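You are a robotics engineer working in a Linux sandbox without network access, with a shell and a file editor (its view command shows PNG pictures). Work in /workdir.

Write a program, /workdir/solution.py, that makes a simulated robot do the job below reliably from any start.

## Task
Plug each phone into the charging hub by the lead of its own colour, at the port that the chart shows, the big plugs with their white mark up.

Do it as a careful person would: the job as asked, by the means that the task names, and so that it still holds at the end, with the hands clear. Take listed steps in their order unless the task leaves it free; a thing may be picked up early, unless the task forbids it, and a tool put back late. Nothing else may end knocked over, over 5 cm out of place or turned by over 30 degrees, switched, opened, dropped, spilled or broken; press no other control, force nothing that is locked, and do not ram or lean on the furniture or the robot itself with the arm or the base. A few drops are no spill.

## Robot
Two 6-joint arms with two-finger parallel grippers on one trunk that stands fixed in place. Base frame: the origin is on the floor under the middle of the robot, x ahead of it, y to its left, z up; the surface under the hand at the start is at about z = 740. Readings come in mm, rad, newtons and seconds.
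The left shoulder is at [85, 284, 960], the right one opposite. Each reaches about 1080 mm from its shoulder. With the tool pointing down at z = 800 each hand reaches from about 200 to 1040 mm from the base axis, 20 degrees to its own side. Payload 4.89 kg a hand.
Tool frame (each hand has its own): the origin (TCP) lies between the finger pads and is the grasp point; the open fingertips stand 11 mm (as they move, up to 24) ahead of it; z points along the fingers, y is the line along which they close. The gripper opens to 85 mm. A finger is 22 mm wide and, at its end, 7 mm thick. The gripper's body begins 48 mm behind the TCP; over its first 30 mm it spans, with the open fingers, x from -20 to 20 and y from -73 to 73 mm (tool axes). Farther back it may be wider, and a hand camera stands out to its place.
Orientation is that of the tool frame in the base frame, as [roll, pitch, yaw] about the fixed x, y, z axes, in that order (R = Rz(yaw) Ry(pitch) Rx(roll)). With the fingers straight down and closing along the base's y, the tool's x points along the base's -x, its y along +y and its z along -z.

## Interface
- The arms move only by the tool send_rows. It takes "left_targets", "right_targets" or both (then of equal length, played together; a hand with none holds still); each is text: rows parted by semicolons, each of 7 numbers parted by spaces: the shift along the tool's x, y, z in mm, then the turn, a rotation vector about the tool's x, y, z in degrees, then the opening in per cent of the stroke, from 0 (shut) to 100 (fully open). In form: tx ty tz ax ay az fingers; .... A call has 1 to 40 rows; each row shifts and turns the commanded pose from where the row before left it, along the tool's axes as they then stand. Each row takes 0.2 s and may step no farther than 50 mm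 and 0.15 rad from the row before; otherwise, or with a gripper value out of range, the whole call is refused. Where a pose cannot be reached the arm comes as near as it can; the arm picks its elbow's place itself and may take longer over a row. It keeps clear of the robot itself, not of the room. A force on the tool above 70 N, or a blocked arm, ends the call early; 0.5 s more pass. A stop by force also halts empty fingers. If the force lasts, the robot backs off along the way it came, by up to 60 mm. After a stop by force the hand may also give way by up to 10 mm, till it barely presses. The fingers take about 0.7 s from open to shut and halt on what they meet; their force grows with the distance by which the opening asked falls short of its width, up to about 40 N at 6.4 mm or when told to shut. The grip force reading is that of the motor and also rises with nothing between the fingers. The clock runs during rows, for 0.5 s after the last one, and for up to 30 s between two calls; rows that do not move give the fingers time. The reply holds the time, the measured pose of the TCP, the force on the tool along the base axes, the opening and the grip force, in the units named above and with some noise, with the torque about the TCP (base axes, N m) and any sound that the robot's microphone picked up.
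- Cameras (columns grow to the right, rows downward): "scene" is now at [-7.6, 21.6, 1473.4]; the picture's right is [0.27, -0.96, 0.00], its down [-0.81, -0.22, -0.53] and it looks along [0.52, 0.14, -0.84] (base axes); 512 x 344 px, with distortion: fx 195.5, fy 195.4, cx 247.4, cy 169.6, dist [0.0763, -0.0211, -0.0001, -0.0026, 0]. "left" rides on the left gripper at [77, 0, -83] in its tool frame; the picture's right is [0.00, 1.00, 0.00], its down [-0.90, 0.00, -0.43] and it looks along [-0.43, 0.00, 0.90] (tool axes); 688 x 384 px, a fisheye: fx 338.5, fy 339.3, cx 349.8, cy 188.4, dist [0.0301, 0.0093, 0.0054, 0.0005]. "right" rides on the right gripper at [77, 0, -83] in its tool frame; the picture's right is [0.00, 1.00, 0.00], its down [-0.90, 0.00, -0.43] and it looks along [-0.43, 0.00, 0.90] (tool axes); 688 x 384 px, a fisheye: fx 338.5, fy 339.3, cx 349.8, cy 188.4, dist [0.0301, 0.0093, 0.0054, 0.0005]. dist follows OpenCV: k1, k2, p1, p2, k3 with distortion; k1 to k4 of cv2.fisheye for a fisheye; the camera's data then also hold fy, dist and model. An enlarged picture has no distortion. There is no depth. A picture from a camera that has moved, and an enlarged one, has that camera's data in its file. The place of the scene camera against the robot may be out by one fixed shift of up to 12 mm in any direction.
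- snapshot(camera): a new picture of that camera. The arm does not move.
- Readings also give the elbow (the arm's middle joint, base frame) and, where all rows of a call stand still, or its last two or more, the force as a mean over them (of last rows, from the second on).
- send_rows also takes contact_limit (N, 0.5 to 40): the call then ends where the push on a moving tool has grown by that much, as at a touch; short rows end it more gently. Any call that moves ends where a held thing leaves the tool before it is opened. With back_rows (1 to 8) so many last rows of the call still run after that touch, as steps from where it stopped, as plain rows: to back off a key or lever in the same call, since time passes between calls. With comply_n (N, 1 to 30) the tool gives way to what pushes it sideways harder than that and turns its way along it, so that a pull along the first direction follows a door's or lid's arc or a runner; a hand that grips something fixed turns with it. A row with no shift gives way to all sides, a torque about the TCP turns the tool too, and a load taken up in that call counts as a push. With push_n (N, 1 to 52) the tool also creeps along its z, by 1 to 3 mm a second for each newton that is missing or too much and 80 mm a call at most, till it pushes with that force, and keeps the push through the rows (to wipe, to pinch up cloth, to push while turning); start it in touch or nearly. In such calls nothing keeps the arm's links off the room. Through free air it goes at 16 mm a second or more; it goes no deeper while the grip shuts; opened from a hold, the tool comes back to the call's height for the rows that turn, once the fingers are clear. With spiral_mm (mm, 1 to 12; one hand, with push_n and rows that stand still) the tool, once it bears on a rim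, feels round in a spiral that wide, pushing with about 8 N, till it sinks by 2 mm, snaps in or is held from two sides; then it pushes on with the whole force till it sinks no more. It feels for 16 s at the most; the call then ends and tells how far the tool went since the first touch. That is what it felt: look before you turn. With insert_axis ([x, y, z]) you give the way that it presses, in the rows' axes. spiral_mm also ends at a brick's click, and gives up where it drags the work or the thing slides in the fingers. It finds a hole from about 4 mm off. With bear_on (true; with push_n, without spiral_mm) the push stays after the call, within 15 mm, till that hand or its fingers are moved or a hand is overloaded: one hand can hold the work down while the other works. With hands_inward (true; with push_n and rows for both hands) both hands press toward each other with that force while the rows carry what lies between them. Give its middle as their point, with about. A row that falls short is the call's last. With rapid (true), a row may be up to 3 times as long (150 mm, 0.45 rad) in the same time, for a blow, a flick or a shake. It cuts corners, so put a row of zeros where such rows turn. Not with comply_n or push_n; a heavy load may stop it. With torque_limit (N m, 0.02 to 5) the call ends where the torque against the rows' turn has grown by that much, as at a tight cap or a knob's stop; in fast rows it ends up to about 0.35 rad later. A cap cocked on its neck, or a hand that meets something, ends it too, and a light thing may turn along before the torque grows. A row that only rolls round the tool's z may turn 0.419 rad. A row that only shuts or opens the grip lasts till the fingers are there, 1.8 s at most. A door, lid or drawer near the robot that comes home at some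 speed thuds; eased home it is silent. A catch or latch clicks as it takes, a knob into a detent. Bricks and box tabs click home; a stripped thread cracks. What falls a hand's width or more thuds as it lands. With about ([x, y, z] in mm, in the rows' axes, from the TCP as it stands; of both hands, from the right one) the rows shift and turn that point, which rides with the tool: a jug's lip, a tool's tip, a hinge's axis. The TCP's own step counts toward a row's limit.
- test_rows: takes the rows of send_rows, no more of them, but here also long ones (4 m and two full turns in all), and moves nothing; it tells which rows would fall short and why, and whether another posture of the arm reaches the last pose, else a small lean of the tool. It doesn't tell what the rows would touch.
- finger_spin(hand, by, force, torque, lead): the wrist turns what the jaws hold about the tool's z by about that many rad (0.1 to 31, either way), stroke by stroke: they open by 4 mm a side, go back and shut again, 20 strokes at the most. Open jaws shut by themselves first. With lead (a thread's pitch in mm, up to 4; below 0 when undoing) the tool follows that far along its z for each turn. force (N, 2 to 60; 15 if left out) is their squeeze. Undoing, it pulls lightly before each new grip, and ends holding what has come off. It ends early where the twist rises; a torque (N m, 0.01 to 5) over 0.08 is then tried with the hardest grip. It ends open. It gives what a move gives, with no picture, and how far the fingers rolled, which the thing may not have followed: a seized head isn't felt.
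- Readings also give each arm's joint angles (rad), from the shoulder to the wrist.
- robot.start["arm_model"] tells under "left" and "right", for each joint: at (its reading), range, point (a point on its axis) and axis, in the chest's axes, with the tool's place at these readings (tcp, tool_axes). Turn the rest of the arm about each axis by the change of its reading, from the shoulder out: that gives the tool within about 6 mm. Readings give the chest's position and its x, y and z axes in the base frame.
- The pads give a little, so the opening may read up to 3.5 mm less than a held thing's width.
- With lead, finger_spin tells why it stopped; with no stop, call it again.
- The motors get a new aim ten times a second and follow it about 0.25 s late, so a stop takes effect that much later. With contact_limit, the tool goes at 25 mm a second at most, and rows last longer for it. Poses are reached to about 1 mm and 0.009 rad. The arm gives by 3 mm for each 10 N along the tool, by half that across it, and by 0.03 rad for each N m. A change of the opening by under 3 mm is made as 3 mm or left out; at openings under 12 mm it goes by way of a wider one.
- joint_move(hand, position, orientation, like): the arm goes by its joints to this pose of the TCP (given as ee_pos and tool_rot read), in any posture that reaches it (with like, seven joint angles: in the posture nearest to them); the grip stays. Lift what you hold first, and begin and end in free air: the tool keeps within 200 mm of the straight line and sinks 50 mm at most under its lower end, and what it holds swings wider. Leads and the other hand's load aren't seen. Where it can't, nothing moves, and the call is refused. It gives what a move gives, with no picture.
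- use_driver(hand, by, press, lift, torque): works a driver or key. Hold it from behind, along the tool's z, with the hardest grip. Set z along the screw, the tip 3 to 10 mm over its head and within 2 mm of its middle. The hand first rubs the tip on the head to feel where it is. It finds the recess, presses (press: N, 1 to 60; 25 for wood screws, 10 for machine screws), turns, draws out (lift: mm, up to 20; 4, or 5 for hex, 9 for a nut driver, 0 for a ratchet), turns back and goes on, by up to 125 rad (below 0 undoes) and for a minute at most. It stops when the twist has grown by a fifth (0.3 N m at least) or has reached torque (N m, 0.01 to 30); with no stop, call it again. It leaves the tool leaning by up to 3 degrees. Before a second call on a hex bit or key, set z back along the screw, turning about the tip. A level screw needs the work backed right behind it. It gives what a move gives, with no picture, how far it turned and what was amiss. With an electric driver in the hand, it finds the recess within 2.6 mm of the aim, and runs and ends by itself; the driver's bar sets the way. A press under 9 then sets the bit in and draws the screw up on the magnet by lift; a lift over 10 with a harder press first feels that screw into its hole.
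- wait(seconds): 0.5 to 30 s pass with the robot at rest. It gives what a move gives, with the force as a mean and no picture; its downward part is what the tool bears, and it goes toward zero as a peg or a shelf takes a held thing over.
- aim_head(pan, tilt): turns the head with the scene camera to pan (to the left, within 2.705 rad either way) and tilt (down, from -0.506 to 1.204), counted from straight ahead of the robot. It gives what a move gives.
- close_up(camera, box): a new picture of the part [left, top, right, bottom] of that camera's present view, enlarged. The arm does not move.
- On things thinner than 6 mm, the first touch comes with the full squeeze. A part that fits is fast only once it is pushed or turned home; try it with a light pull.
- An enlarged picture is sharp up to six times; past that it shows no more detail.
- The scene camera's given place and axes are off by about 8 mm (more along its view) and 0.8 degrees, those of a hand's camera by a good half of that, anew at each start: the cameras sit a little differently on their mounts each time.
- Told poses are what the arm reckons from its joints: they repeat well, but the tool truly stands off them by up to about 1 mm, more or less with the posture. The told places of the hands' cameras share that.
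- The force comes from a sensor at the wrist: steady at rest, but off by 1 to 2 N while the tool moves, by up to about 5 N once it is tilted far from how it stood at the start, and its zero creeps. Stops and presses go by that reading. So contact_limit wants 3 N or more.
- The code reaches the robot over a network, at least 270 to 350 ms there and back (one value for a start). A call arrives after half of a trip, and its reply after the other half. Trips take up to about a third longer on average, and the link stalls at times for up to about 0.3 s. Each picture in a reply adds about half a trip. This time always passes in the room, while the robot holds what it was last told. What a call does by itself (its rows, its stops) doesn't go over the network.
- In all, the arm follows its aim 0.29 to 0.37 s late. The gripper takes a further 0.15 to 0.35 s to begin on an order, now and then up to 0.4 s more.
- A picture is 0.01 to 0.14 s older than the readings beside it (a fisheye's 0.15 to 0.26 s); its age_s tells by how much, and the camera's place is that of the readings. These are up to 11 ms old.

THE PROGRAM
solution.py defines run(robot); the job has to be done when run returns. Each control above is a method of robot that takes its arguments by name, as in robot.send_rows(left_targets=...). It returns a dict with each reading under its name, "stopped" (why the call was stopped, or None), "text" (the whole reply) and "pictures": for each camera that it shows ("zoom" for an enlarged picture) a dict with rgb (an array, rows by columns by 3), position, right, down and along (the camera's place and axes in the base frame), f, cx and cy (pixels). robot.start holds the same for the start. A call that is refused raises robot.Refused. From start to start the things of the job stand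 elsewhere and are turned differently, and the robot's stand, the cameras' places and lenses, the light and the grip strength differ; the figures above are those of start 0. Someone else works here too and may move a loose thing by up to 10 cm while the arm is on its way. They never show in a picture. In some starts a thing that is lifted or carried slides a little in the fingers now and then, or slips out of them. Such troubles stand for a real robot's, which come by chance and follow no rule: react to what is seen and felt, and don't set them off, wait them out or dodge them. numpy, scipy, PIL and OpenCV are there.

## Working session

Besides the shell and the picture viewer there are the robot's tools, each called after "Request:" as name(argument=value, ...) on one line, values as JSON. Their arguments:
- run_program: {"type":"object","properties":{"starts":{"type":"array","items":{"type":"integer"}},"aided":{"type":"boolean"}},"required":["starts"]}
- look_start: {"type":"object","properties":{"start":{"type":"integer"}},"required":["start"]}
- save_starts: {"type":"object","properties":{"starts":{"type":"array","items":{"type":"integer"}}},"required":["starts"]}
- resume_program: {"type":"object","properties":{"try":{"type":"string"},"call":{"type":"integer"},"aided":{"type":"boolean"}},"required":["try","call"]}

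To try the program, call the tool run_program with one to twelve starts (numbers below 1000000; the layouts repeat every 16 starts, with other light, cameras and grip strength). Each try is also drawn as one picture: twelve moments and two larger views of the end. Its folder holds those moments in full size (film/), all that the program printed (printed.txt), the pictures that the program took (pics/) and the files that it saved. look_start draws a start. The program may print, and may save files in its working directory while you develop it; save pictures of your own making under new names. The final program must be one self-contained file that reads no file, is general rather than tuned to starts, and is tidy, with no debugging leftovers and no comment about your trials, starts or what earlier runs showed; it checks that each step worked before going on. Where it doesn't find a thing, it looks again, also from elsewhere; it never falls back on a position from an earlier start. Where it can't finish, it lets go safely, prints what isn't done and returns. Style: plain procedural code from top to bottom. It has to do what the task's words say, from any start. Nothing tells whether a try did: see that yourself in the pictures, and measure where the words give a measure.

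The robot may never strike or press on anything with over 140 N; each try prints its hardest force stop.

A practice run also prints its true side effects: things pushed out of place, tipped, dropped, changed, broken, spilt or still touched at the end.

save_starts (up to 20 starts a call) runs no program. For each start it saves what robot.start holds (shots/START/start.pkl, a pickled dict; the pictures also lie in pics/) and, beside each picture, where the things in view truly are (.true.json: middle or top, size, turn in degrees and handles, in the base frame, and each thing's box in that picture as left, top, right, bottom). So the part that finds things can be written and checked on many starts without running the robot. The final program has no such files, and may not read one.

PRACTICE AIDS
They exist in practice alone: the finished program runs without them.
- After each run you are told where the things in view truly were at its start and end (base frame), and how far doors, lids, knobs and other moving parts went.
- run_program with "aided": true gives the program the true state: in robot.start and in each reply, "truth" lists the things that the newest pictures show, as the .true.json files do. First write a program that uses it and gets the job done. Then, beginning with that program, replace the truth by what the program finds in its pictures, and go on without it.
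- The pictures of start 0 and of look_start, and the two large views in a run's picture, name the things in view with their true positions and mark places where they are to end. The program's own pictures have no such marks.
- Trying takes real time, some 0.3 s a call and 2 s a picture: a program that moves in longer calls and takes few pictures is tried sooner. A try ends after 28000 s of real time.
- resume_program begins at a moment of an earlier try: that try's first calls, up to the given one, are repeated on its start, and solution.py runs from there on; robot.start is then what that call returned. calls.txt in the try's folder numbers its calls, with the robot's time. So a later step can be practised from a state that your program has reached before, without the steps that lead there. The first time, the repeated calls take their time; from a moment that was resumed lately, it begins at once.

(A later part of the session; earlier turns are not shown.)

```bash
cd /workdir && ls && wc -l src/*.py && cat src/a_head.py src/b_see.py
```

```text
__pycache__
base.py
base2.py
build.sh
c0.npy
cal.pkl
cal0.py
col.py
col2.py
dev.txt
ed.py
log.sh
m1.py
m2.py
m3.py
mont.py
mont2.py
pics
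pics.py
runs
shots
solution.py
src
src_v009
src_v013
src_v015
start0
steps.py
t1.py
t10.py
t11.py
t12.py
t2.py
t3.py
t4.py
t5.py
t6.py
t7.py
t8.py
t9.py
tile.py
v
x1.py
x2.py
x3.py
x4.py
  136 src/a_head.py
  212 src/b_see.py
  195 src/c_plug.py
  149 src/d_move.py
  110 src/e_setup.py
  247 src/f_find.py
  246 src/g_work.py
  103 src/h_plan.py
  103 src/z_dev.py
 1501 total
"""Plug each phone into the charging hub by the lead of its own colour.

The chart is read with the head camera. Each hand camera is calibrated on the
numbers on the hub. Then the leads are done one at a time. A lead is lifted by
its big plug till it hangs free of the others, and is laid out again on top of
them on the way to the hub. Each plug is measured in the fingers, pushed home
and then looked at.

Lengths are in mm and angles in degrees. A pose is a pair (point, axes), with
the axes as columns. A plug's x axis runs toward its tongue and its z axis
through the white mark. The row frame has its origin on the mat under the
hub's middle socket, x into the sockets and y to the left.
"""
from collections import Counter
from itertools import combinations, permutations, product

import cv2
import numpy as np
from scipy.ndimage import binary_fill_holes, binary_opening, label as label_parts, map_coordinates
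from scipy.optimize import least_squares, linear_sum_assignment
from scipy.spatial.distance import cdist
from scipy.spatial.transform import Rotation

HANDS = ("left", "right")
SIDE = {"left": 1, "right": -1}
UP = np.array([0.0, 0.0, 1.0])
FINGERS_DOWN = np.diag([-1.0, 1.0, -1.0])
TIP_AHEAD = 23.8          # fingertips ahead of the TCP, nearly shut
FINGER_WIDTH = 22.0
FINGER_THICKNESS = 7.0
STROKE = 85.0
REACH_MIDDLE = np.array([60.0, 420.0, 700.0])  # of the left hand's reach with the fingers down
REACH = (310.0, 885.0)    # least and most
WRIST_RANGE = 125.0
TRUNK_CLEARANCE = 270.0
PARKING = np.array([420.0, 520.0, 1060.0])
TRAVEL_HEIGHT = 85.0      # of the fingertips over the mat
CARRY_HEIGHT = 60.0
HANG_HEIGHT = 465.0       # of the TCP over the mat
LIFT_FORCE = 7.0
GRIP_BACK = {"big": 2.0, "small": 2.5}  # the pads' middle behind the plug's

ON_EDGE = 33.0            # roll from which a plug is taken by its faces
SEATED_GAP = 1.8          # at most, between a seated plug's body and the socket's face
MOST_TRIES = 16           # at one lead
MOST_CLUTTER = 20.0       # mm2 of other cords under the fingers

# Where a plug is aimed in turn, to the left of and above the socket's middle.
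AIMS = ((0, 0.4), (0, 1.4), (0, -0.9), (1.3, 0.4), (-1.3, 0.4))
SURVEY_SHIFTS = ((0, 0, 0), (-40, 120, 20), (-40, -120, 20), (40, 0, -40))

# Yaw and pitch of the tool, and the camera's distance from the hub's numbers.
CALIBRATION_VIEWS = ((0, 5, 260), (30, 20, 220), (25, 42, 200), (0, 45, 190), (-30, 25, 220), (-25, 0, 230),
                     (0, 25, 200), (15, 5, 240), (-20, 42, 220), (0, 15, 280))

# Hue from, hue to, least saturation.
COLOURS = {"red": (-25, 15, 0.45), "orange": (15, 38, 0.58), "yellow": (38, 70, 0.45),
           "blue": (195, 245, 0.42), "purple": (250, 310, 0.30)}
LABEL = {name: i + 1 for i, name in enumerate(COLOURS)}
MAT_TINT = np.array([0.70, 1.0, 0.81])
MAT_HEIGHT = 740.0

HUB_HEIGHT = 56.4
PORT_PITCH = 36.0
DIGITS_BEHIND = 17.5      # numbers on the hub's top, behind its face
DIGITS_SPAN = 143.6       # from the middle of the first number to that of the last
SOCKET_HEIGHT = 32.0
PHONE_TOP = 37.8
PHONE_HALF = (71.0, 35.0)

# Half sizes of the body, length of the tongue, half sizes of the tongue and of the socket's rim.
PLUGS = {"big": {"half": np.array([13.0, 8.5, 4.55]), "tongue": 9.0, "blade": (6.0, 2.2), "rim": (7.0, 3.15)},
         "small": {"half": np.array([12.0, 6.5, 4.05]), "tongue": 6.6, "blade": (4.15, 1.3), "rim": (5.15, 2.25)}}
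MATE = {"big": "small", "small": "big"}
CURL = {"big": 1, "small": -1}  # a slack cord with the mark up bends to the right on its way to the big plug
EDGE_RADIUS = 2.1
SLEEVE = (9.0, 3.43, 2.6)  # length and radii of the sleeve behind the body
CORD_RADIUS = 2.0
CORD_LENGTH = 370.0
HANGING_LENGTH = 402.0    # from a held plug down to the tip of its mate
MARK_HALF = (6.05, 3.03)
OUTLINE_STEP = 0.5


# ---------------------------------------------------------------- geometry

def axes_of(yaw=0.0, pitch=0.0, roll=0.0):
    """Axes whose x is turned left by yaw and raised by pitch."""
    return Rotation.from_euler("ZYX", [yaw, -pitch, roll], degrees=True).as_matrix()


def angles_of(axes):
    yaw, pitch, roll = Rotation.from_matrix(axes).as_euler("ZYX", degrees=True)
    return yaw, -pitch, roll


def wrapped(angle):
    return (angle + 180.0) % 360.0 - 180.0


def unit(vector):
    return vector / np.linalg.norm(vector)


def chained(outer, inner):
    return outer[0] + outer[1] @ inner[0], outer[1] @ inner[1]


def inverse(pose):
    return -pose[1].T @ pose[0], pose[1].T


def level(pose):
    return pose[0], axes_of(angles_of(pose[1])[0])


def from_frame(pose, points):
    return pose[0] + np.asarray(points, float) @ pose[1].T


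def to_frame(pose, points):
    return (np.asarray(points, float) - pose[0]) @ pose[1]


def nudged(pose, change):
    """The pose shifted and turned (rotation vector, degrees) along its own axes."""
    turn = Rotation.from_rotvec(change[3:6], degrees=True).as_matrix()
    return chained(pose, (np.asarray(change[:3], float), turn))


def grid_of(half_x, half_y, step):
    """Plane coordinates of a picture that has x upward and y to the left."""
    x = -np.arange(-round(half_x / step), round(half_x / step) + 1) * step
    y = -np.arange(-round(half_y / step), round(half_y / step) + 1) * step
    return np.stack(np.broadcast_arrays(x[:, None], y[None, :], 0.0), axis=-1)


# ---------------------------------------------------------------- pictures

def camera_pose(picture):
    left, _, right = np.linalg.svd(np.array([picture[k] for k in ("right", "down", "along")]).T)
    return np.array(picture["position"], float), left @ right


def view_of(picture, mount):
    """An enlarged picture with its colours evened out and its camera's pose."""
    told = camera_pose(picture)
    rgb = picture["rgb"].astype(np.float32) / 255
    hue, saturation, value = cv2.split(cv2.cvtColor(rgb, cv2.COLOR_RGB2HSV))
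    mat = (hue > 100) & (hue < 175) & (saturation > 0.12) & (value > 0.12)
    if mat.mean() > 0.08:
        tint = np.median(rgb[mat], axis=0)
        rgb = rgb * np.clip(MAT_TINT * tint[1] / tint, 0.88, 1.12).astype(np.float32)
    return {"rgb": rgb, "labels": colour_labels(rgb), "mat": np.uint8(mat), "told": told, "pose": nudged(told, mount),
            "f": picture["f"], "centre": np.array([picture["cx"], picture["cy"]])}


def colour_labels(rgb):
    hue, saturation, value = cv2.split(cv2.cvtColor(cv2.GaussianBlur(rgb, (0, 0), 0.7), cv2.COLOR_RGB2HSV))
    hue = np.where(hue > 330, hue - 360, hue)
    labels = np.zeros(hue.shape, np.uint8)
    for name, (low, high, least) in COLOURS.items():
        mask = (hue >= low) & (hue < high) & (saturation > least) & (value * saturation > 0.09)
        labels[binary_opening(mask, np.ones((2, 2)))] = LABEL[name]
    return labels


def project(view, points):
    local = to_frame(view["pose"], points)
    return local[..., :2] / np.maximum(local[..., 2:], 1.0) * view["f"] + view["centre"]


def pixel_size(view, point):
    return np.linalg.norm(point - view["pose"][0]) / view["f"]


def flattened(view, image, plane, grid):
    """The image as it lies on a plane, and where the view covers that plane."""
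    pixels = project(view, from_frame(plane, grid)).astype(np.float32)
    size = np.array(image.shape[1::-1])
    covered = ((pixels >= 0) & (pixels <= size - 1)).all(axis=-1)
    mode = cv2.INTER_NEAREST if image.dtype == np.uint8 else cv2.INTER_LINEAR
    return cv2.remap(image, pixels[..., 0], pixels[..., 1], mode), covered


def crossing(views, points):
    """The point where the cameras' rays through these points meet, and by how much they miss it."""
    origins = [view["pose"][0] for view in views]
    across = [np.eye(3) - np.outer(unit(p - o), unit(p - o)) for o, p in zip(origins, points)]
    point = np.linalg.solve(sum(across), sum(a @ o for a, o in zip(across, origins)))
    return point, max(np.linalg.norm(a @ (point - o)) for a, o in zip(across, origins))


def best_match(image, pattern):
    """Best correlation of the pattern, and its offset (up, left) from the image's middle in pixels."""
    grain = np.indices(image.shape).sum(axis=0) % 2 * 0.02
    scores = cv2.matchTemplate(np.float32(image + grain), np.float32(pattern), cv2.TM_CCOEFF_NORMED)
    peak = np.array(np.unravel_index(np.argmax(scores), scores.shape))
    offset = (np.array(scores.shape) - 1) / 2 - peak
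    for axis, line in enumerate((scores[:, peak[1]], scores[peak[0], :])):
        if 0 < peak[axis] < len(line) - 1:
            before, top, after = line[peak[axis] - 1:peak[axis] + 2]
            offset[axis] -= 0.5 * (before - after) / min(before - 2 * top + after, -1e-9)
    return float(scores.max()), offset


def find_pattern(view, image, plane, reach, yaws, pattern, step):
    """Slide and turn a pattern over a plane. Gives the best score and the pattern's pose."""
    grid = grid_of(*((np.array(pattern.shape) - 1) / 2 * step + reach), step)
    best = -1.0, plane
    for yaw in yaws:
        turned = nudged(plane, [0, 0, 0, 0, 0, yaw])
        score, offset = best_match(flattened(view, image, turned, grid)[0], pattern)
        if score > best[0]:
            best = score, (from_frame(turned, [*(offset * step), 0]), turned[1])
    return best


# ---------------------------------------------------------------- hub, phones and chart

def find_digits(view, plane, reach, yaws):
    """Pose of the row of five white numbers on the hub's black top, or None."""
    x, y, _ = np.moveaxis(grid_of(18, 92, 2.0), -1, 0)
    pattern = (abs(x) < 12) & (abs((y + PORT_PITCH / 2) % PORT_PITCH - PORT_PITCH / 2) < 8) & (abs(y) < 85)
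    white = view["rgb"].min(axis=2)
    blur = 2.5 / pixel_size(view, plane[0])
    pattern = cv2.GaussianBlur(pattern.astype(np.float32), (0, 0), 1.2)
    score, pose = find_pattern(view, cv2.GaussianBlur(white, (0, 0), blur), plane, np.array(reach), yaws, pattern, 2.0)
    return pose if score > 0.62 else None


def glyph_of(mask):
    box = mask[rows.min():rows.max() + 1, columns.min():columns.max() + 1].astype(np.float32)
    glyph = cv2.GaussianBlur(cv2.resize(box, (20, 28), interpolation=cv2.INTER_AREA), (0, 0), 1.0).ravel()
    return unit(glyph - glyph.mean())


def hub_digits(view, plane):
    """Middle, foot and shape of each number on the hub, from left to right; None unless all five show."""
    grid = grid_of(17, 92, 0.2)
    white, covered = flattened(view, view["rgb"].min(axis=2), plane, grid)
    bright = white > np.percentile(white[covered], [30, 95]).mean()
    _, parts, stats, _ = cv2.connectedComponentsWithStats(bright.astype(np.uint8))
    inside = cv2.erode(covered.astype(np.uint8), np.ones((5, 5)), borderValue=0) > 0
    digits = []
    for part in np.argsort(stats[:, 0]):
        mask = parts == part
        if part and 100 < stats[part, 4] * 0.04 < 400 and inside[mask].all():
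            middle = grid[mask].mean(axis=0)
            foot = [grid[mask][:, 0].min(), middle[1], 0]
            digits.append((from_frame(plane, middle), from_frame(plane, foot), glyph_of(mask)))
    return digits if len(digits) == 5 else None


def fit_mount(views, sightings):
    """The camera's error on its mount that makes all views agree on where the five numbers are."""
    pixels = [project(view, points) for view, points in zip(views, sightings)]

    def misfit(x):
        points = x[6:].reshape(5, 3)
        errors = [x[:3] / 50, x[3:6] / 5, [3 * (np.linalg.norm(points[0] - points[4]) - DIGITS_SPAN)]]
        for view, seen in zip(views, pixels):
            moved = dict(view, pose=nudged(view["told"], x[:6]))
            errors.append((project(moved, points) - seen).ravel() * pixel_size(view, points[2]))
        return np.concatenate(errors)

    fit = least_squares(misfit, np.r_[np.zeros(6), np.mean(sightings, axis=0).ravel()], method="lm")
    return fit.x[:6], fit.x[6:].reshape(5, 3), float(np.sqrt(np.mean(fit.fun ** 2)))


def find_phone(view, colour, row):
    """Pose of the socket in the near end of the phone with a rim of this colour, or None."""
    mask = (view["labels"] == LABEL[colour]).astype(np.float32)
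    plane = nudged(row, [PHONE_HALF[0], 0, PHONE_TOP, 0, 0, 0])
    stages = (2.0, 2.0, (70, 430), range(-12, 13, 6)), (0.5, 1.0, (6, 6), np.arange(-4, 4.1, 0.5))
    for step, blur, reach, yaws in stages:
        x, y, _ = np.moveaxis(abs(grid_of(PHONE_HALF[0] + 6, PHONE_HALF[1] + 6, step)), -1, 0)
        depth = np.hypot(np.maximum(x - PHONE_HALF[0] + 11, 0), np.maximum(y - PHONE_HALF[1] + 11, 0)) - 11
        pattern = np.exp(-0.5 * ((depth + 1.5) / (1 + blur)) ** 2)
        sigma = blur / pixel_size(view, plane[0])
        score, plane = find_pattern(view, cv2.GaussianBlur(mask, (0, 0), sigma), plane, np.array(reach), yaws, pattern, step)
    if score < 0.55:
        return None
    return nudged(plane, [-PHONE_HALF[0], 0, SOCKET_HEIGHT - PHONE_TOP, 0, 0, 0])


def find_rim(view, socket, kind, reach):
    """Where the light rim of an empty socket appears on the socket's face, or None."""
    half_y, half_z = PLUGS[kind]["rim"]
    z, y, _ = np.moveaxis(abs(grid_of(half_z + 1.5, half_y + 1.5, 0.1)), -1, 0)
    pattern = np.exp(-0.5 * (np.maximum(y - half_y, z - half_z) / 0.4) ** 2)
    face = socket[0], socket[1][:, [2, 1, 0]] * [1, 1, -1]
    white = view["rgb"].min(axis=2)
    size = 2 * int(1.2 / pixel_size(view, socket[0])) + 1
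    lines = cv2.morphologyEx(white, cv2.MORPH_TOPHAT, np.ones((size, size)))
    score, pose = find_pattern(view, lines, face, np.array([reach, reach]), [0], pattern, 0.1)
    return pose[0] if score > 0.5 else None


def chart_line(view, colour):
    """The two ends of the chart's straight line of this colour, or None."""
    count, parts = cv2.connectedComponents((view["labels"] == LABEL[colour]).astype(np.uint8))
    white = view["rgb"].min(axis=2)
    best = None
    for part in range(1, count):
        points = np.argwhere(parts == part)[:, ::-1]
        middle = points.mean(axis=0)
        _, spread, directions = np.linalg.svd(points - middle, full_matrices=False)
        if len(points) < 60 or spread[0] < 8 * spread[1]:
            continue
        along = (points - middle) @ directions[0]
        ends = middle + np.outer([along.min(), along.max()], directions[0])
        beside = middle + np.outer([-0.1, 0.1], directions[1]) * np.ptp(along)
        on_paper = map_coordinates(white, beside.T[::-1], order=1).min() > 0.75 * np.percentile(white, 90)
        if on_paper and (best is None or np.ptp(along) > np.linalg.norm(best[1] - best[0])):
            best = ends
    return best


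def read_chart(view, glyphs):
    """For each colour, which of the hub's numbers ends its line of the chart; None if unsure."""
    lines = [chart_line(view, colour) for colour in COLOURS]
    if any(line is None for line in lines):
        return None
    up = np.sign(view["pose"][1][2, 1])
    lines = np.array([line[np.argsort(-up * line[:, 0])] for line in lines])
    column = np.linalg.svd(lines[:, 1] - lines[:, 1].mean(axis=0))[2][0]
    column *= -up * np.sign(column[1])
    grey = view["rgb"].mean(axis=2)
    likeness = []
    for start, end in lines:
        right, down = (end - start) / 300, column * np.linalg.norm(end - start) / 300
        strip = cv2.warpAffine(grey, np.c_[right, down, end - 55 * down], (400, 110),
                               flags=cv2.INTER_CUBIC | cv2.WARP_INVERSE_MAP, borderMode=cv2.BORDER_REPLICATE)
        ink = strip < np.percentile(strip[:, 20:250], [4, 80]).mean()
        _, parts, stats, _ = cv2.connectedComponentsWithStats(ink.astype(np.uint8))
        letters = [i for i, (left, top, width, height, area) in enumerate(stats)
                   if area > 350 and width > 22 and 40 < height < 85 and 0 < top < 110 - height and left + width < 400]
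        if len(letters) < 3:
            return None
        likeness.append(np.array(glyphs) @ glyph_of(parts == max(letters, key=lambda i: stats[i, 0])))
    likeness = np.array(likeness)
    rows, ports = linear_sum_assignment(-likeness)
    if (likeness.argmax(axis=1) != ports).any() or likeness[rows, ports].min() < 0.6:
        return None
    return dict(zip(COLOURS, ports))
```

```bash
cd /workdir && cat src/c_plug.py src/d_move.py
```

```text
# ---------------------------------------------------------------- plugs

def spot_plugs(labels, colour, plane, grid, most):
    """Likely plugs of a colour in a flattened label picture, as (score, pose), the best first."""
    step = grid[0, 0, 0] - grid[1, 0, 0]
    own = labels == LABEL[colour]
    holes, _ = label_parts(binary_fill_holes(own) & ~own)
    own |= (holes > 0) & (np.bincount(holes.ravel())[holes] * step ** 2 < 130)
    evidence = np.float32(np.where(own, 1, np.where(labels > 0, 0, -1)))
    around = grid_of(32, 32, step)
    yaws = np.arange(-180, 180, 10)
    scores = []
    for yaw in yaws:
        x, y, _ = np.moveaxis(around @ axes_of(yaw), -1, 0)
        y = abs(y)
        body = (abs(x) < 11.5) * np.clip(7.5 - y, 0, 3)
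        cord = (x < -11.5) & (x > -28) & (y < 2)
        empty = (x > 15) & (x < 22) & (y < 7) | (x > -28) & (x < 15) & (y > np.where(x < -15, 5.5, 10.5)) & (y < 13)
        pattern = 0.55 * body / body.sum() + 0.15 * cord / cord.sum() - 0.3 * empty / empty.sum()
        scores.append(cv2.filter2D(evidence, -1, np.float32(pattern), borderType=cv2.BORDER_REPLICATE))
    best, turn = np.max(scores, axis=0), np.argmax(scores, axis=0)
    found = []
    while len(found) < most and best.max() > 0.55:
        peak = np.unravel_index(np.argmax(best), best.shape)
        pose = grid[peak], axes_of(yaws[turn[peak]])
        found.append((float(best[peak]), chained(plane, pose)))
        best[(abs(to_frame(pose, grid) + [5, 0, 0]) < [25, 10, 1]).all(axis=-1)] = 0
    return found


def box_corners(low, high):
    return np.array(list(product(*zip(low, high))), float)


def plug_pieces(kind):
    """Points on the convex pieces of a plug: body, sleeve, start of the cord, white mark and tongue."""
    half = PLUGS[kind]["half"]
    a, b = np.radians(np.mgrid[0:91:22.5, 0:91:22.5]).reshape(2, -1)
    corner = half - EDGE_RADIUS + EDGE_RADIUS * np.c_[np.cos(a) * np.cos(b), np.cos(a) * np.sin(b), np.sin(a)]
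    body = (corner[:, None] * box_corners([-1] * 3, [1] * 3)).reshape(-1, 3)
    turn = np.radians(np.arange(0, 360, 15))
    rings = [np.c_[np.full(len(turn), -half[0] - behind), radius * np.cos(turn), radius * np.sin(turn)]
             for behind, radius in ((0, SLEEVE[1]), (SLEEVE[0], SLEEVE[2]), (0, CORD_RADIUS), (30, CORD_RADIUS))]
    mark = box_corners([-MARK_HALF[0], -MARK_HALF[1], half[2]], [*MARK_HALF, half[2] + 0.05])
    blade = np.array(PLUGS[kind]["blade"])
    tongue = box_corners([half[0], *-blade], [half[0] + PLUGS[kind]["tongue"], *blade])
    return body, np.vstack(rings[:2]), np.vstack(rings[2:]), mark, tongue


def outside(view, piece, pixels):
    """How far (mm) each pixel lies outside the outline of a convex piece."""
    corners = project(view, piece)
    hull = corners[cv2.convexHull(np.float32(corners), returnPoints=False)[:, 0]]
    edges = np.roll(hull, -1, axis=0) - hull
    normals = edges[:, ::-1] * [1, -1] / np.maximum(np.linalg.norm(edges, axis=1, keepdims=True), 1e-9)
    beyond = (pixels @ normals.T - (hull @ normals.T).max(axis=0)).max(axis=1)
    return beyond * pixel_size(view, piece.mean(axis=0))


def outline_near(view, colour, point, hidden=()):
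    """Pixels on the edge of a colour round a point, but not where another lead or a hiding piece makes that edge."""
    own = np.uint8(view["labels"] == LABEL[colour])
    size = pixel_size(view, point)
    others = np.uint8((view["labels"] > 0) & (own == 0))
    others = cv2.morphologyEx(others, cv2.MORPH_OPEN, np.ones((2 * int(0.6 / size) + 1,) * 2))
    free = cv2.distanceTransform(1 - others, cv2.DIST_L2, 3) * size > 1.0
    free[[0, -1]] = free[:, [0, -1]] = False
    lines = [line[::max(1, round(OUTLINE_STEP / size)), 0] for line in cv2.findContours(own, cv2.RETR_LIST, cv2.CHAIN_APPROX_NONE)[0]
             if len(line) * size > 12]
    pixels = np.vstack([np.zeros((0, 2), int)] + lines)
    keep = free[pixels[:, 1], pixels[:, 0]] & (np.linalg.norm(pixels - project(view, point), axis=1) * size < 27)
    for piece in hidden:
        keep &= outside(view, piece, pixels) > 0.7
    return sharpened(view, own, pixels[keep], max(3.5, 0.5 / size))


def sharpened(view, mask, pixels, reach):
    """Pixels on the edge of a mask, moved across it to where the colour changes most."""
    smooth = cv2.GaussianBlur(np.float32(mask), (0, 0), 2.5)
    normals = np.stack([slope[pixels[:, 1], pixels[:, 0]] for slope in np.gradient(smooth)[::-1]], axis=1)
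    normals /= np.linalg.norm(normals, axis=1, keepdims=True) + 1e-9
    steps = np.linspace(-reach, reach, 15)
    x, y = np.moveaxis(pixels[:, None] + steps[:, None] * normals[:, None], -1, 0)
    colours = np.stack([map_coordinates(channel, [y, x], order=1) for channel in np.moveaxis(view["rgb"], -1, 0)], axis=-1)
    change = (np.diff(colours, axis=1) ** 2).sum(axis=-1) ** 2 + 1e-12
    return pixels + (change @ (steps[1:] + steps[:-1]) / 2 / change.sum(axis=1))[:, None] * normals


def outline_errors(view, pixels, kind, pieces, pose):
    """How far (mm) the pixels lie outside the coloured part of a plug in this pose."""
    body, sleeve, cord, mark, tongue = (from_frame(pose, piece) for piece in pieces)
    errors = np.min([outside(view, piece, pixels) for piece in (body, sleeve, cord)], axis=0)
    if kind == "big":
        errors = np.maximum(errors, -outside(view, mark, pixels))
    if to_frame(pose, view["pose"][0])[0] > PLUGS[kind]["half"][0]:
        errors = np.maximum(errors, -outside(view, tongue, pixels))
    return errors


def fit_plug(views, outlines, kind, guess, doubt):
    """The plug's pose that fits the outlines best, and how much of them (mm) it explains.

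    The doubt tells how far the pose may be from the guess. Each view may be out by a little shift of its own.
    """
    pieces = plug_pieces(kind)
    sizes = [pixel_size(view, guess[0]) for view in views]
    doubt = np.r_[doubt, 0.08, [0.3] * 2 * len(views)]

    def errors(x):
        pose = nudged(guess, x)
        shifts = x[7:].reshape(-1, 2) * (len(views) > 1)
        return np.concatenate([outline_errors(view, pixels + shift / size, kind, pieces, pose)
                               for view, pixels, shift, size in zip(views, outlines, shifts, sizes)]) - x[6]

    def misfit(x, scale):
        error = errors(x)
        return np.r_[np.sign(error) * np.sqrt(np.log1p((error / scale) ** 2)), 2.5 * x / doubt]

    x = np.zeros(len(doubt))
    for scale in (1.5, 0.5, 0.2):
        x = least_squares(misfit, x, args=(scale,), x_scale=np.minimum(doubt, 5), max_nfev=15, ftol=1e-3).x
    return nudged(guess, x), OUTLINE_STEP * float(np.exp(-0.5 * (errors(x) / 0.15) ** 2).sum())


def mark_shows(view, pose):
    """Whether the white mark is seen where a big plug in this pose has it."""
    top = nudged(pose, [0, 0, PLUGS["big"]["half"][2], 0, 0, 0])
    rgb, _ = flattened(view, view["rgb"], top, grid_of(5, 2, 0.5))
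    return (rgb.min(axis=2) > 0.75 * rgb.max(axis=2)).mean() > 0.3 and to_frame(top, view["pose"][0])[2] > 0


def measure_plug(views, colour, kinds, near):
    """Kind and pose of the plug of this colour near a point, from two or more views; None if there is none."""
    plane, grid = (near, np.eye(3)), grid_of(45, 45, 1.0)
    spots = [spot_plugs(flattened(view, view["labels"], plane, grid)[0], colour, plane, grid, 2) for view in views]
    if not all(spots):
        return None
    poses = [min((pose for _, pose in found), key=lambda pose: np.linalg.norm(pose[0] - near)) for found in spots]
    middle, _ = crossing(views, [pose[0] for pose in poses])
    outlines = [outline_near(view, colour, middle) for view in views]
    if min(map(len, outlines)) < 60:
        return None
    fits = [(*fit_plug(views, outlines, kind, (middle, poses[0][1] @ axes_of(roll=roll)), [20] * 3 + [90] * 3), kind)
            for kind in kinds for roll in (0, 60, -60)]
    pose, explained, kind = max(fits, key=lambda fit: fit[1])
    if explained < 30 * len(views):
        return None
    upright = pose[1][2, 2] > 0 if kind == "small" else any(mark_shows(view, pose) for view in views)
    return kind, pose if upright else nudged(pose, [0, 0, 0, 180, 0, 0])


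def measure_held(view, colour, kind, tool, width, expected):
    """Pose of the plug between the pads, from the hand's own camera; None if it is not seen there."""
    fingers = [from_frame(tool, box_corners([-FINGER_WIDTH / 2, side * width / 2, -15],
                                            [FINGER_WIDTH / 2, side * (width / 2 + 15), TIP_AHEAD])) for side in (-1, 1)]
    outline = outline_near(view, colour, expected[0], fingers)
    if len(outline) < 40:
        return None
    fits = [fit_plug([view], [outline], kind, nudged(expected, [shift, 0, 0, 0, 0, 0]), [1.2, 1.2, 0.9, 1.0, 3.0, 1.5])
            for shift in (0, -3, 3)]
    pose, explained = max(fits, key=lambda fit: fit[1] * (1.1 if fit is fits[0] else 1))
    return pose if explained > 22 else None

# ---------------------------------------------------------------- cords

def follow_cord(points, area, plug_pose, length):
    """Poses on a cord, every 4 mm from its plug's sleeve on and with x toward the plug, and whether it shows there.

    The points are where the cord's colour shows; each stands for this area.
    """
    pose, strand = nudged(level(plug_pose), [-21, 0, 0, 0, 0, 0]), []
    for _ in range(21, length, 4):
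        ahead = to_frame(pose, points)
        ahead = ahead[(abs(ahead[:, :2] + [4, 0]) < [2, 5]).all(axis=1)]
        shows = len(ahead) * area > 5
        aside = ahead[:, 1].mean() if shows else 0.0
        pose = nudged(pose, [-4, aside, 0, 0, 0, -5 * aside])
        strand.append((pose, shows))
    return strand


def cords_on_top(labels):
    """Pairs of colours of which the first cuts through the picture of the second."""
    pairs = set()
    for lower in COLOURS:
        count, parts, stats, _ = cv2.connectedComponentsWithStats(np.uint8(labels == LABEL[lower]))
        pieces = [np.argwhere(parts == part) for part in range(1, count) if stats[part, 4] > 25]
        for one, other in combinations(pieces, 2):
            gaps = cdist(one, other)
            ends = np.unravel_index(gaps.argmin(), gaps.shape)
            line = labels[tuple(np.int32(np.linspace(one[ends[0]], other[ends[1]], 20).round()).T)]
            pairs |= {(upper, lower) for upper in COLOURS
                      if upper != lower and gaps.min() < 40 and (line == LABEL[upper]).sum() > 6}
    return pairs

# ---------------------------------------------------------------- moving and looking

class Stuck(Exception):
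    """The job cannot go on."""


def tool_pose(readings, hand):
    return np.array(readings[hand + "_ee_pos"], float), Rotation.from_euler("xyz", readings[hand + "_tool_rot"]).as_matrix()


def between(start, end, share):
    turn = Rotation.from_matrix(start[1].T @ end[1]).as_rotvec(degrees=True)
    return nudged(start, share * np.r_[to_frame(start, end[0]), turn])


def tool_at(hold, depth):
    """The tool's pose with the fingertips this far below a point of a lead."""
    return chained(hold, (UP * (TIP_AHEAD - depth), FINGERS_DOWN))


def rows_text(path, opening):
    rows = [[*to_frame(a, b[0]), *Rotation.from_matrix(a[1].T @ b[1]).as_rotvec(degrees=True), opening]
            for a, b in zip(path, path[1:])]
    return ";".join(" ".join(f"{number:.4f}" for number in row) for row in rows)


def keep_reply(job, reply):
    job["readings"] = reply
    for line in reply["text"].splitlines():
        if line.startswith("heard:"):
            job["heard"] |= {sound for sound in ("snap", "pop") if sound in line}


def move(job, hand, goals, opening=None, step=40.0, rest=2, **limits):
    """Take the TCP through the goals on straight lines. Gives the reason if it was stopped."""
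    if opening is not None:
        job["opening"][hand] = 100 * opening / STROKE
    path = [job["aim"][hand]]
    for goal in goals:
        start = path[-1]
        turn = Rotation.from_matrix(start[1].T @ goal[1]).magnitude()
        count = int(max(np.linalg.norm(goal[0] - start[0]) / step, turn / 0.12)) + 1
        path += [between(start, goal, (i + 1) / count) for i in range(count)]
    path += [path[-1]] * rest
    for first in range(0, len(path) - 1, 40):
        part = path[first:first + 41]
        keep_reply(job, job["robot"].send_rows(**{hand + "_targets": rows_text(part, job["opening"][hand])}, **limits))
        reached = tool_pose(job["readings"], hand)
        if job["readings"]["stopped"]:
            line = [between(a, b, share) for a, b in zip(part, part[1:]) for share in np.linspace(0, 1, 41)]
            job["aim"][hand] = min(line, key=lambda pose: np.linalg.norm(pose[0] - reached[0]) + 30 * np.linalg.norm(pose[1] - reached[1]))
            return job["readings"]["stopped"]
        job["aim"][hand] = part[-1]
    if np.linalg.norm(job["readings"][hand + "_ft_force"]) < 4:
        job["aim"][hand] = between(path[-1], reached, 0.3)
    return None


def glide(job, hand, point, yaw):
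    """Take the hand to a point and heading so smoothly that what hangs from it hardly swings."""
    start = job["aim"][hand]
    start_yaw = angles_of(start[1] @ FINGERS_DOWN)[0]
    count = int(max(np.linalg.norm(point - start[0]) / 15, abs(yaw - start_yaw) / 4, 18))
    shares = (1 - np.cos(np.linspace(0, np.pi, count + 1)[1:])) / 2
    move(job, hand, [(start[0] + share * (point - start[0]), axes_of(start_yaw + share * (yaw - start_yaw)) @ FINGERS_DOWN)
                     for share in shares])


def raised(pose, height):
    return np.array([*pose[0][:2], max(pose[0][2], height)]), pose[1]


def travel(job, hand, goal, opening=None):
    """Take the empty hand to a pose, well above everything on the table."""
    if job["working"] not in (None, hand):
        park(job, job["working"])
    job["working"] = hand
    height = job["row"][0][2] + TRAVEL_HEIGHT + TIP_AHEAD
    start = job["aim"][hand]
    if start[0][2] < height - 5 and np.linalg.norm((goal[0] - start[0])[:2]) > 10:
        move(job, hand, [raised(start, height)], rest=0)
    stop = move(job, hand, [raised(goal, height), goal], opening)
    miss = np.linalg.norm(tool_pose(job["readings"], hand)[0] - goal[0])
    if stop or miss > 8:
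        job["aim"][hand] = tool_pose(job["readings"], hand)
    return not stop and miss <= 8


def park(job, hand):
    travel(job, hand, (PARKING * [1, SIDE[hand], 1], FINGERS_DOWN), STROKE)
    job["working"] = None


def strain(hand, point):
    """How near the arm comes to the ends of its reach with the hand at a point; above 1 is out of reach."""
    radius = np.linalg.norm(point - REACH_MIDDLE * [1, SIDE[hand], 1])
    return max(REACH[0] / radius, radius / REACH[1], TRUNK_CLEARANCE / max(point[0], 1))


def in_reach(*points):
    return any(all(strain(hand, point) < 1 for point in points) for hand in HANDS)


def can_reach(job, hand, goals):
    """Whether the tool can come down from above and go through these poses."""
    path = [job["aim"][hand], (goals[0][0] + 150 * UP, FINGERS_DOWN), *goals]
    return "fall short" not in job["robot"].test_rows(**{hand + "_targets": rows_text(path, 100)})["text"]


def best_hand(job, part, poses):
    """The hand that is best placed to hold a part in these poses and has missed it least; None if neither can."""
    hands = sorted(HANDS, key=lambda hand: (job["faults"][hand, part], max(strain(hand, pose[0]) for pose in poses)))
    return next((hand for hand in hands if can_reach(job, hand, [tool_at(level(pose), 0) for pose in poses])), None)


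def put_camera(job, hand, point, yaw=0.0, pitch=0.0):
    """Bring the hand's camera to a point, with the fingers open and leaning forward by pitch."""
    axes = job["row"][1] @ axes_of(yaw, pitch) @ FINGERS_DOWN
    return travel(job, hand, (point - axes @ job["camera"][hand][0], axes), STROKE)


def enlarge(job, camera, box):
    reply = job["robot"].close_up(camera=camera, box=[int(edge) for edge in box])
    return view_of(reply["pictures"]["zoom"], job["mount"][camera])


def look(job, hand, point, half):
    """An enlarged view from the hand's camera of what lies within half of a point."""
    lens = job["robot"].start["pictures"][hand]
    ray = to_frame(nudged(chained(tool_pose(job["readings"], hand), job["camera"][hand]), job["mount"][hand]), point)
    angle = np.arccos(unit(ray)[2])
    middle = lens["f"] * angle * (1 + lens["dist"][0] * angle ** 2) * unit(ray[:2]) + [lens["cx"], lens["cy"]]
    size = np.array(lens["rgb"].shape[1::-1])
    reach = min(lens["f"] * np.arctan(half / np.linalg.norm(ray)), size.min() / 2)
    middle = np.clip(middle, reach, size - reach)
    return enlarge(job, hand, [*(middle - reach), *(middle + reach)])


def new_job(robot):
    start = robot.start
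    return {"robot": robot, "readings": start, "heard": set(), "working": None,
            "row": (np.array([600.0, 0.0, MAT_HEIGHT]), np.eye(3)),
            "aim": {hand: tool_pose(start, hand) for hand in HANDS},
            "opening": dict.fromkeys(HANDS, 100.0),
            "camera": {hand: chained(inverse(tool_pose(start, hand)), camera_pose(start["pictures"][hand])) for hand in HANDS},
            "mount": {camera: np.zeros(6) for camera in ("scene", *HANDS)},
            "sockets": {}, "measured": {}, "seated": {}, "unchecked": set(), "loose": {}, "pushed": set(),
            "tries": Counter(), "faults": Counter(), "rolls": Counter(), "refused": [], "missed": [], "searches": 0}
```

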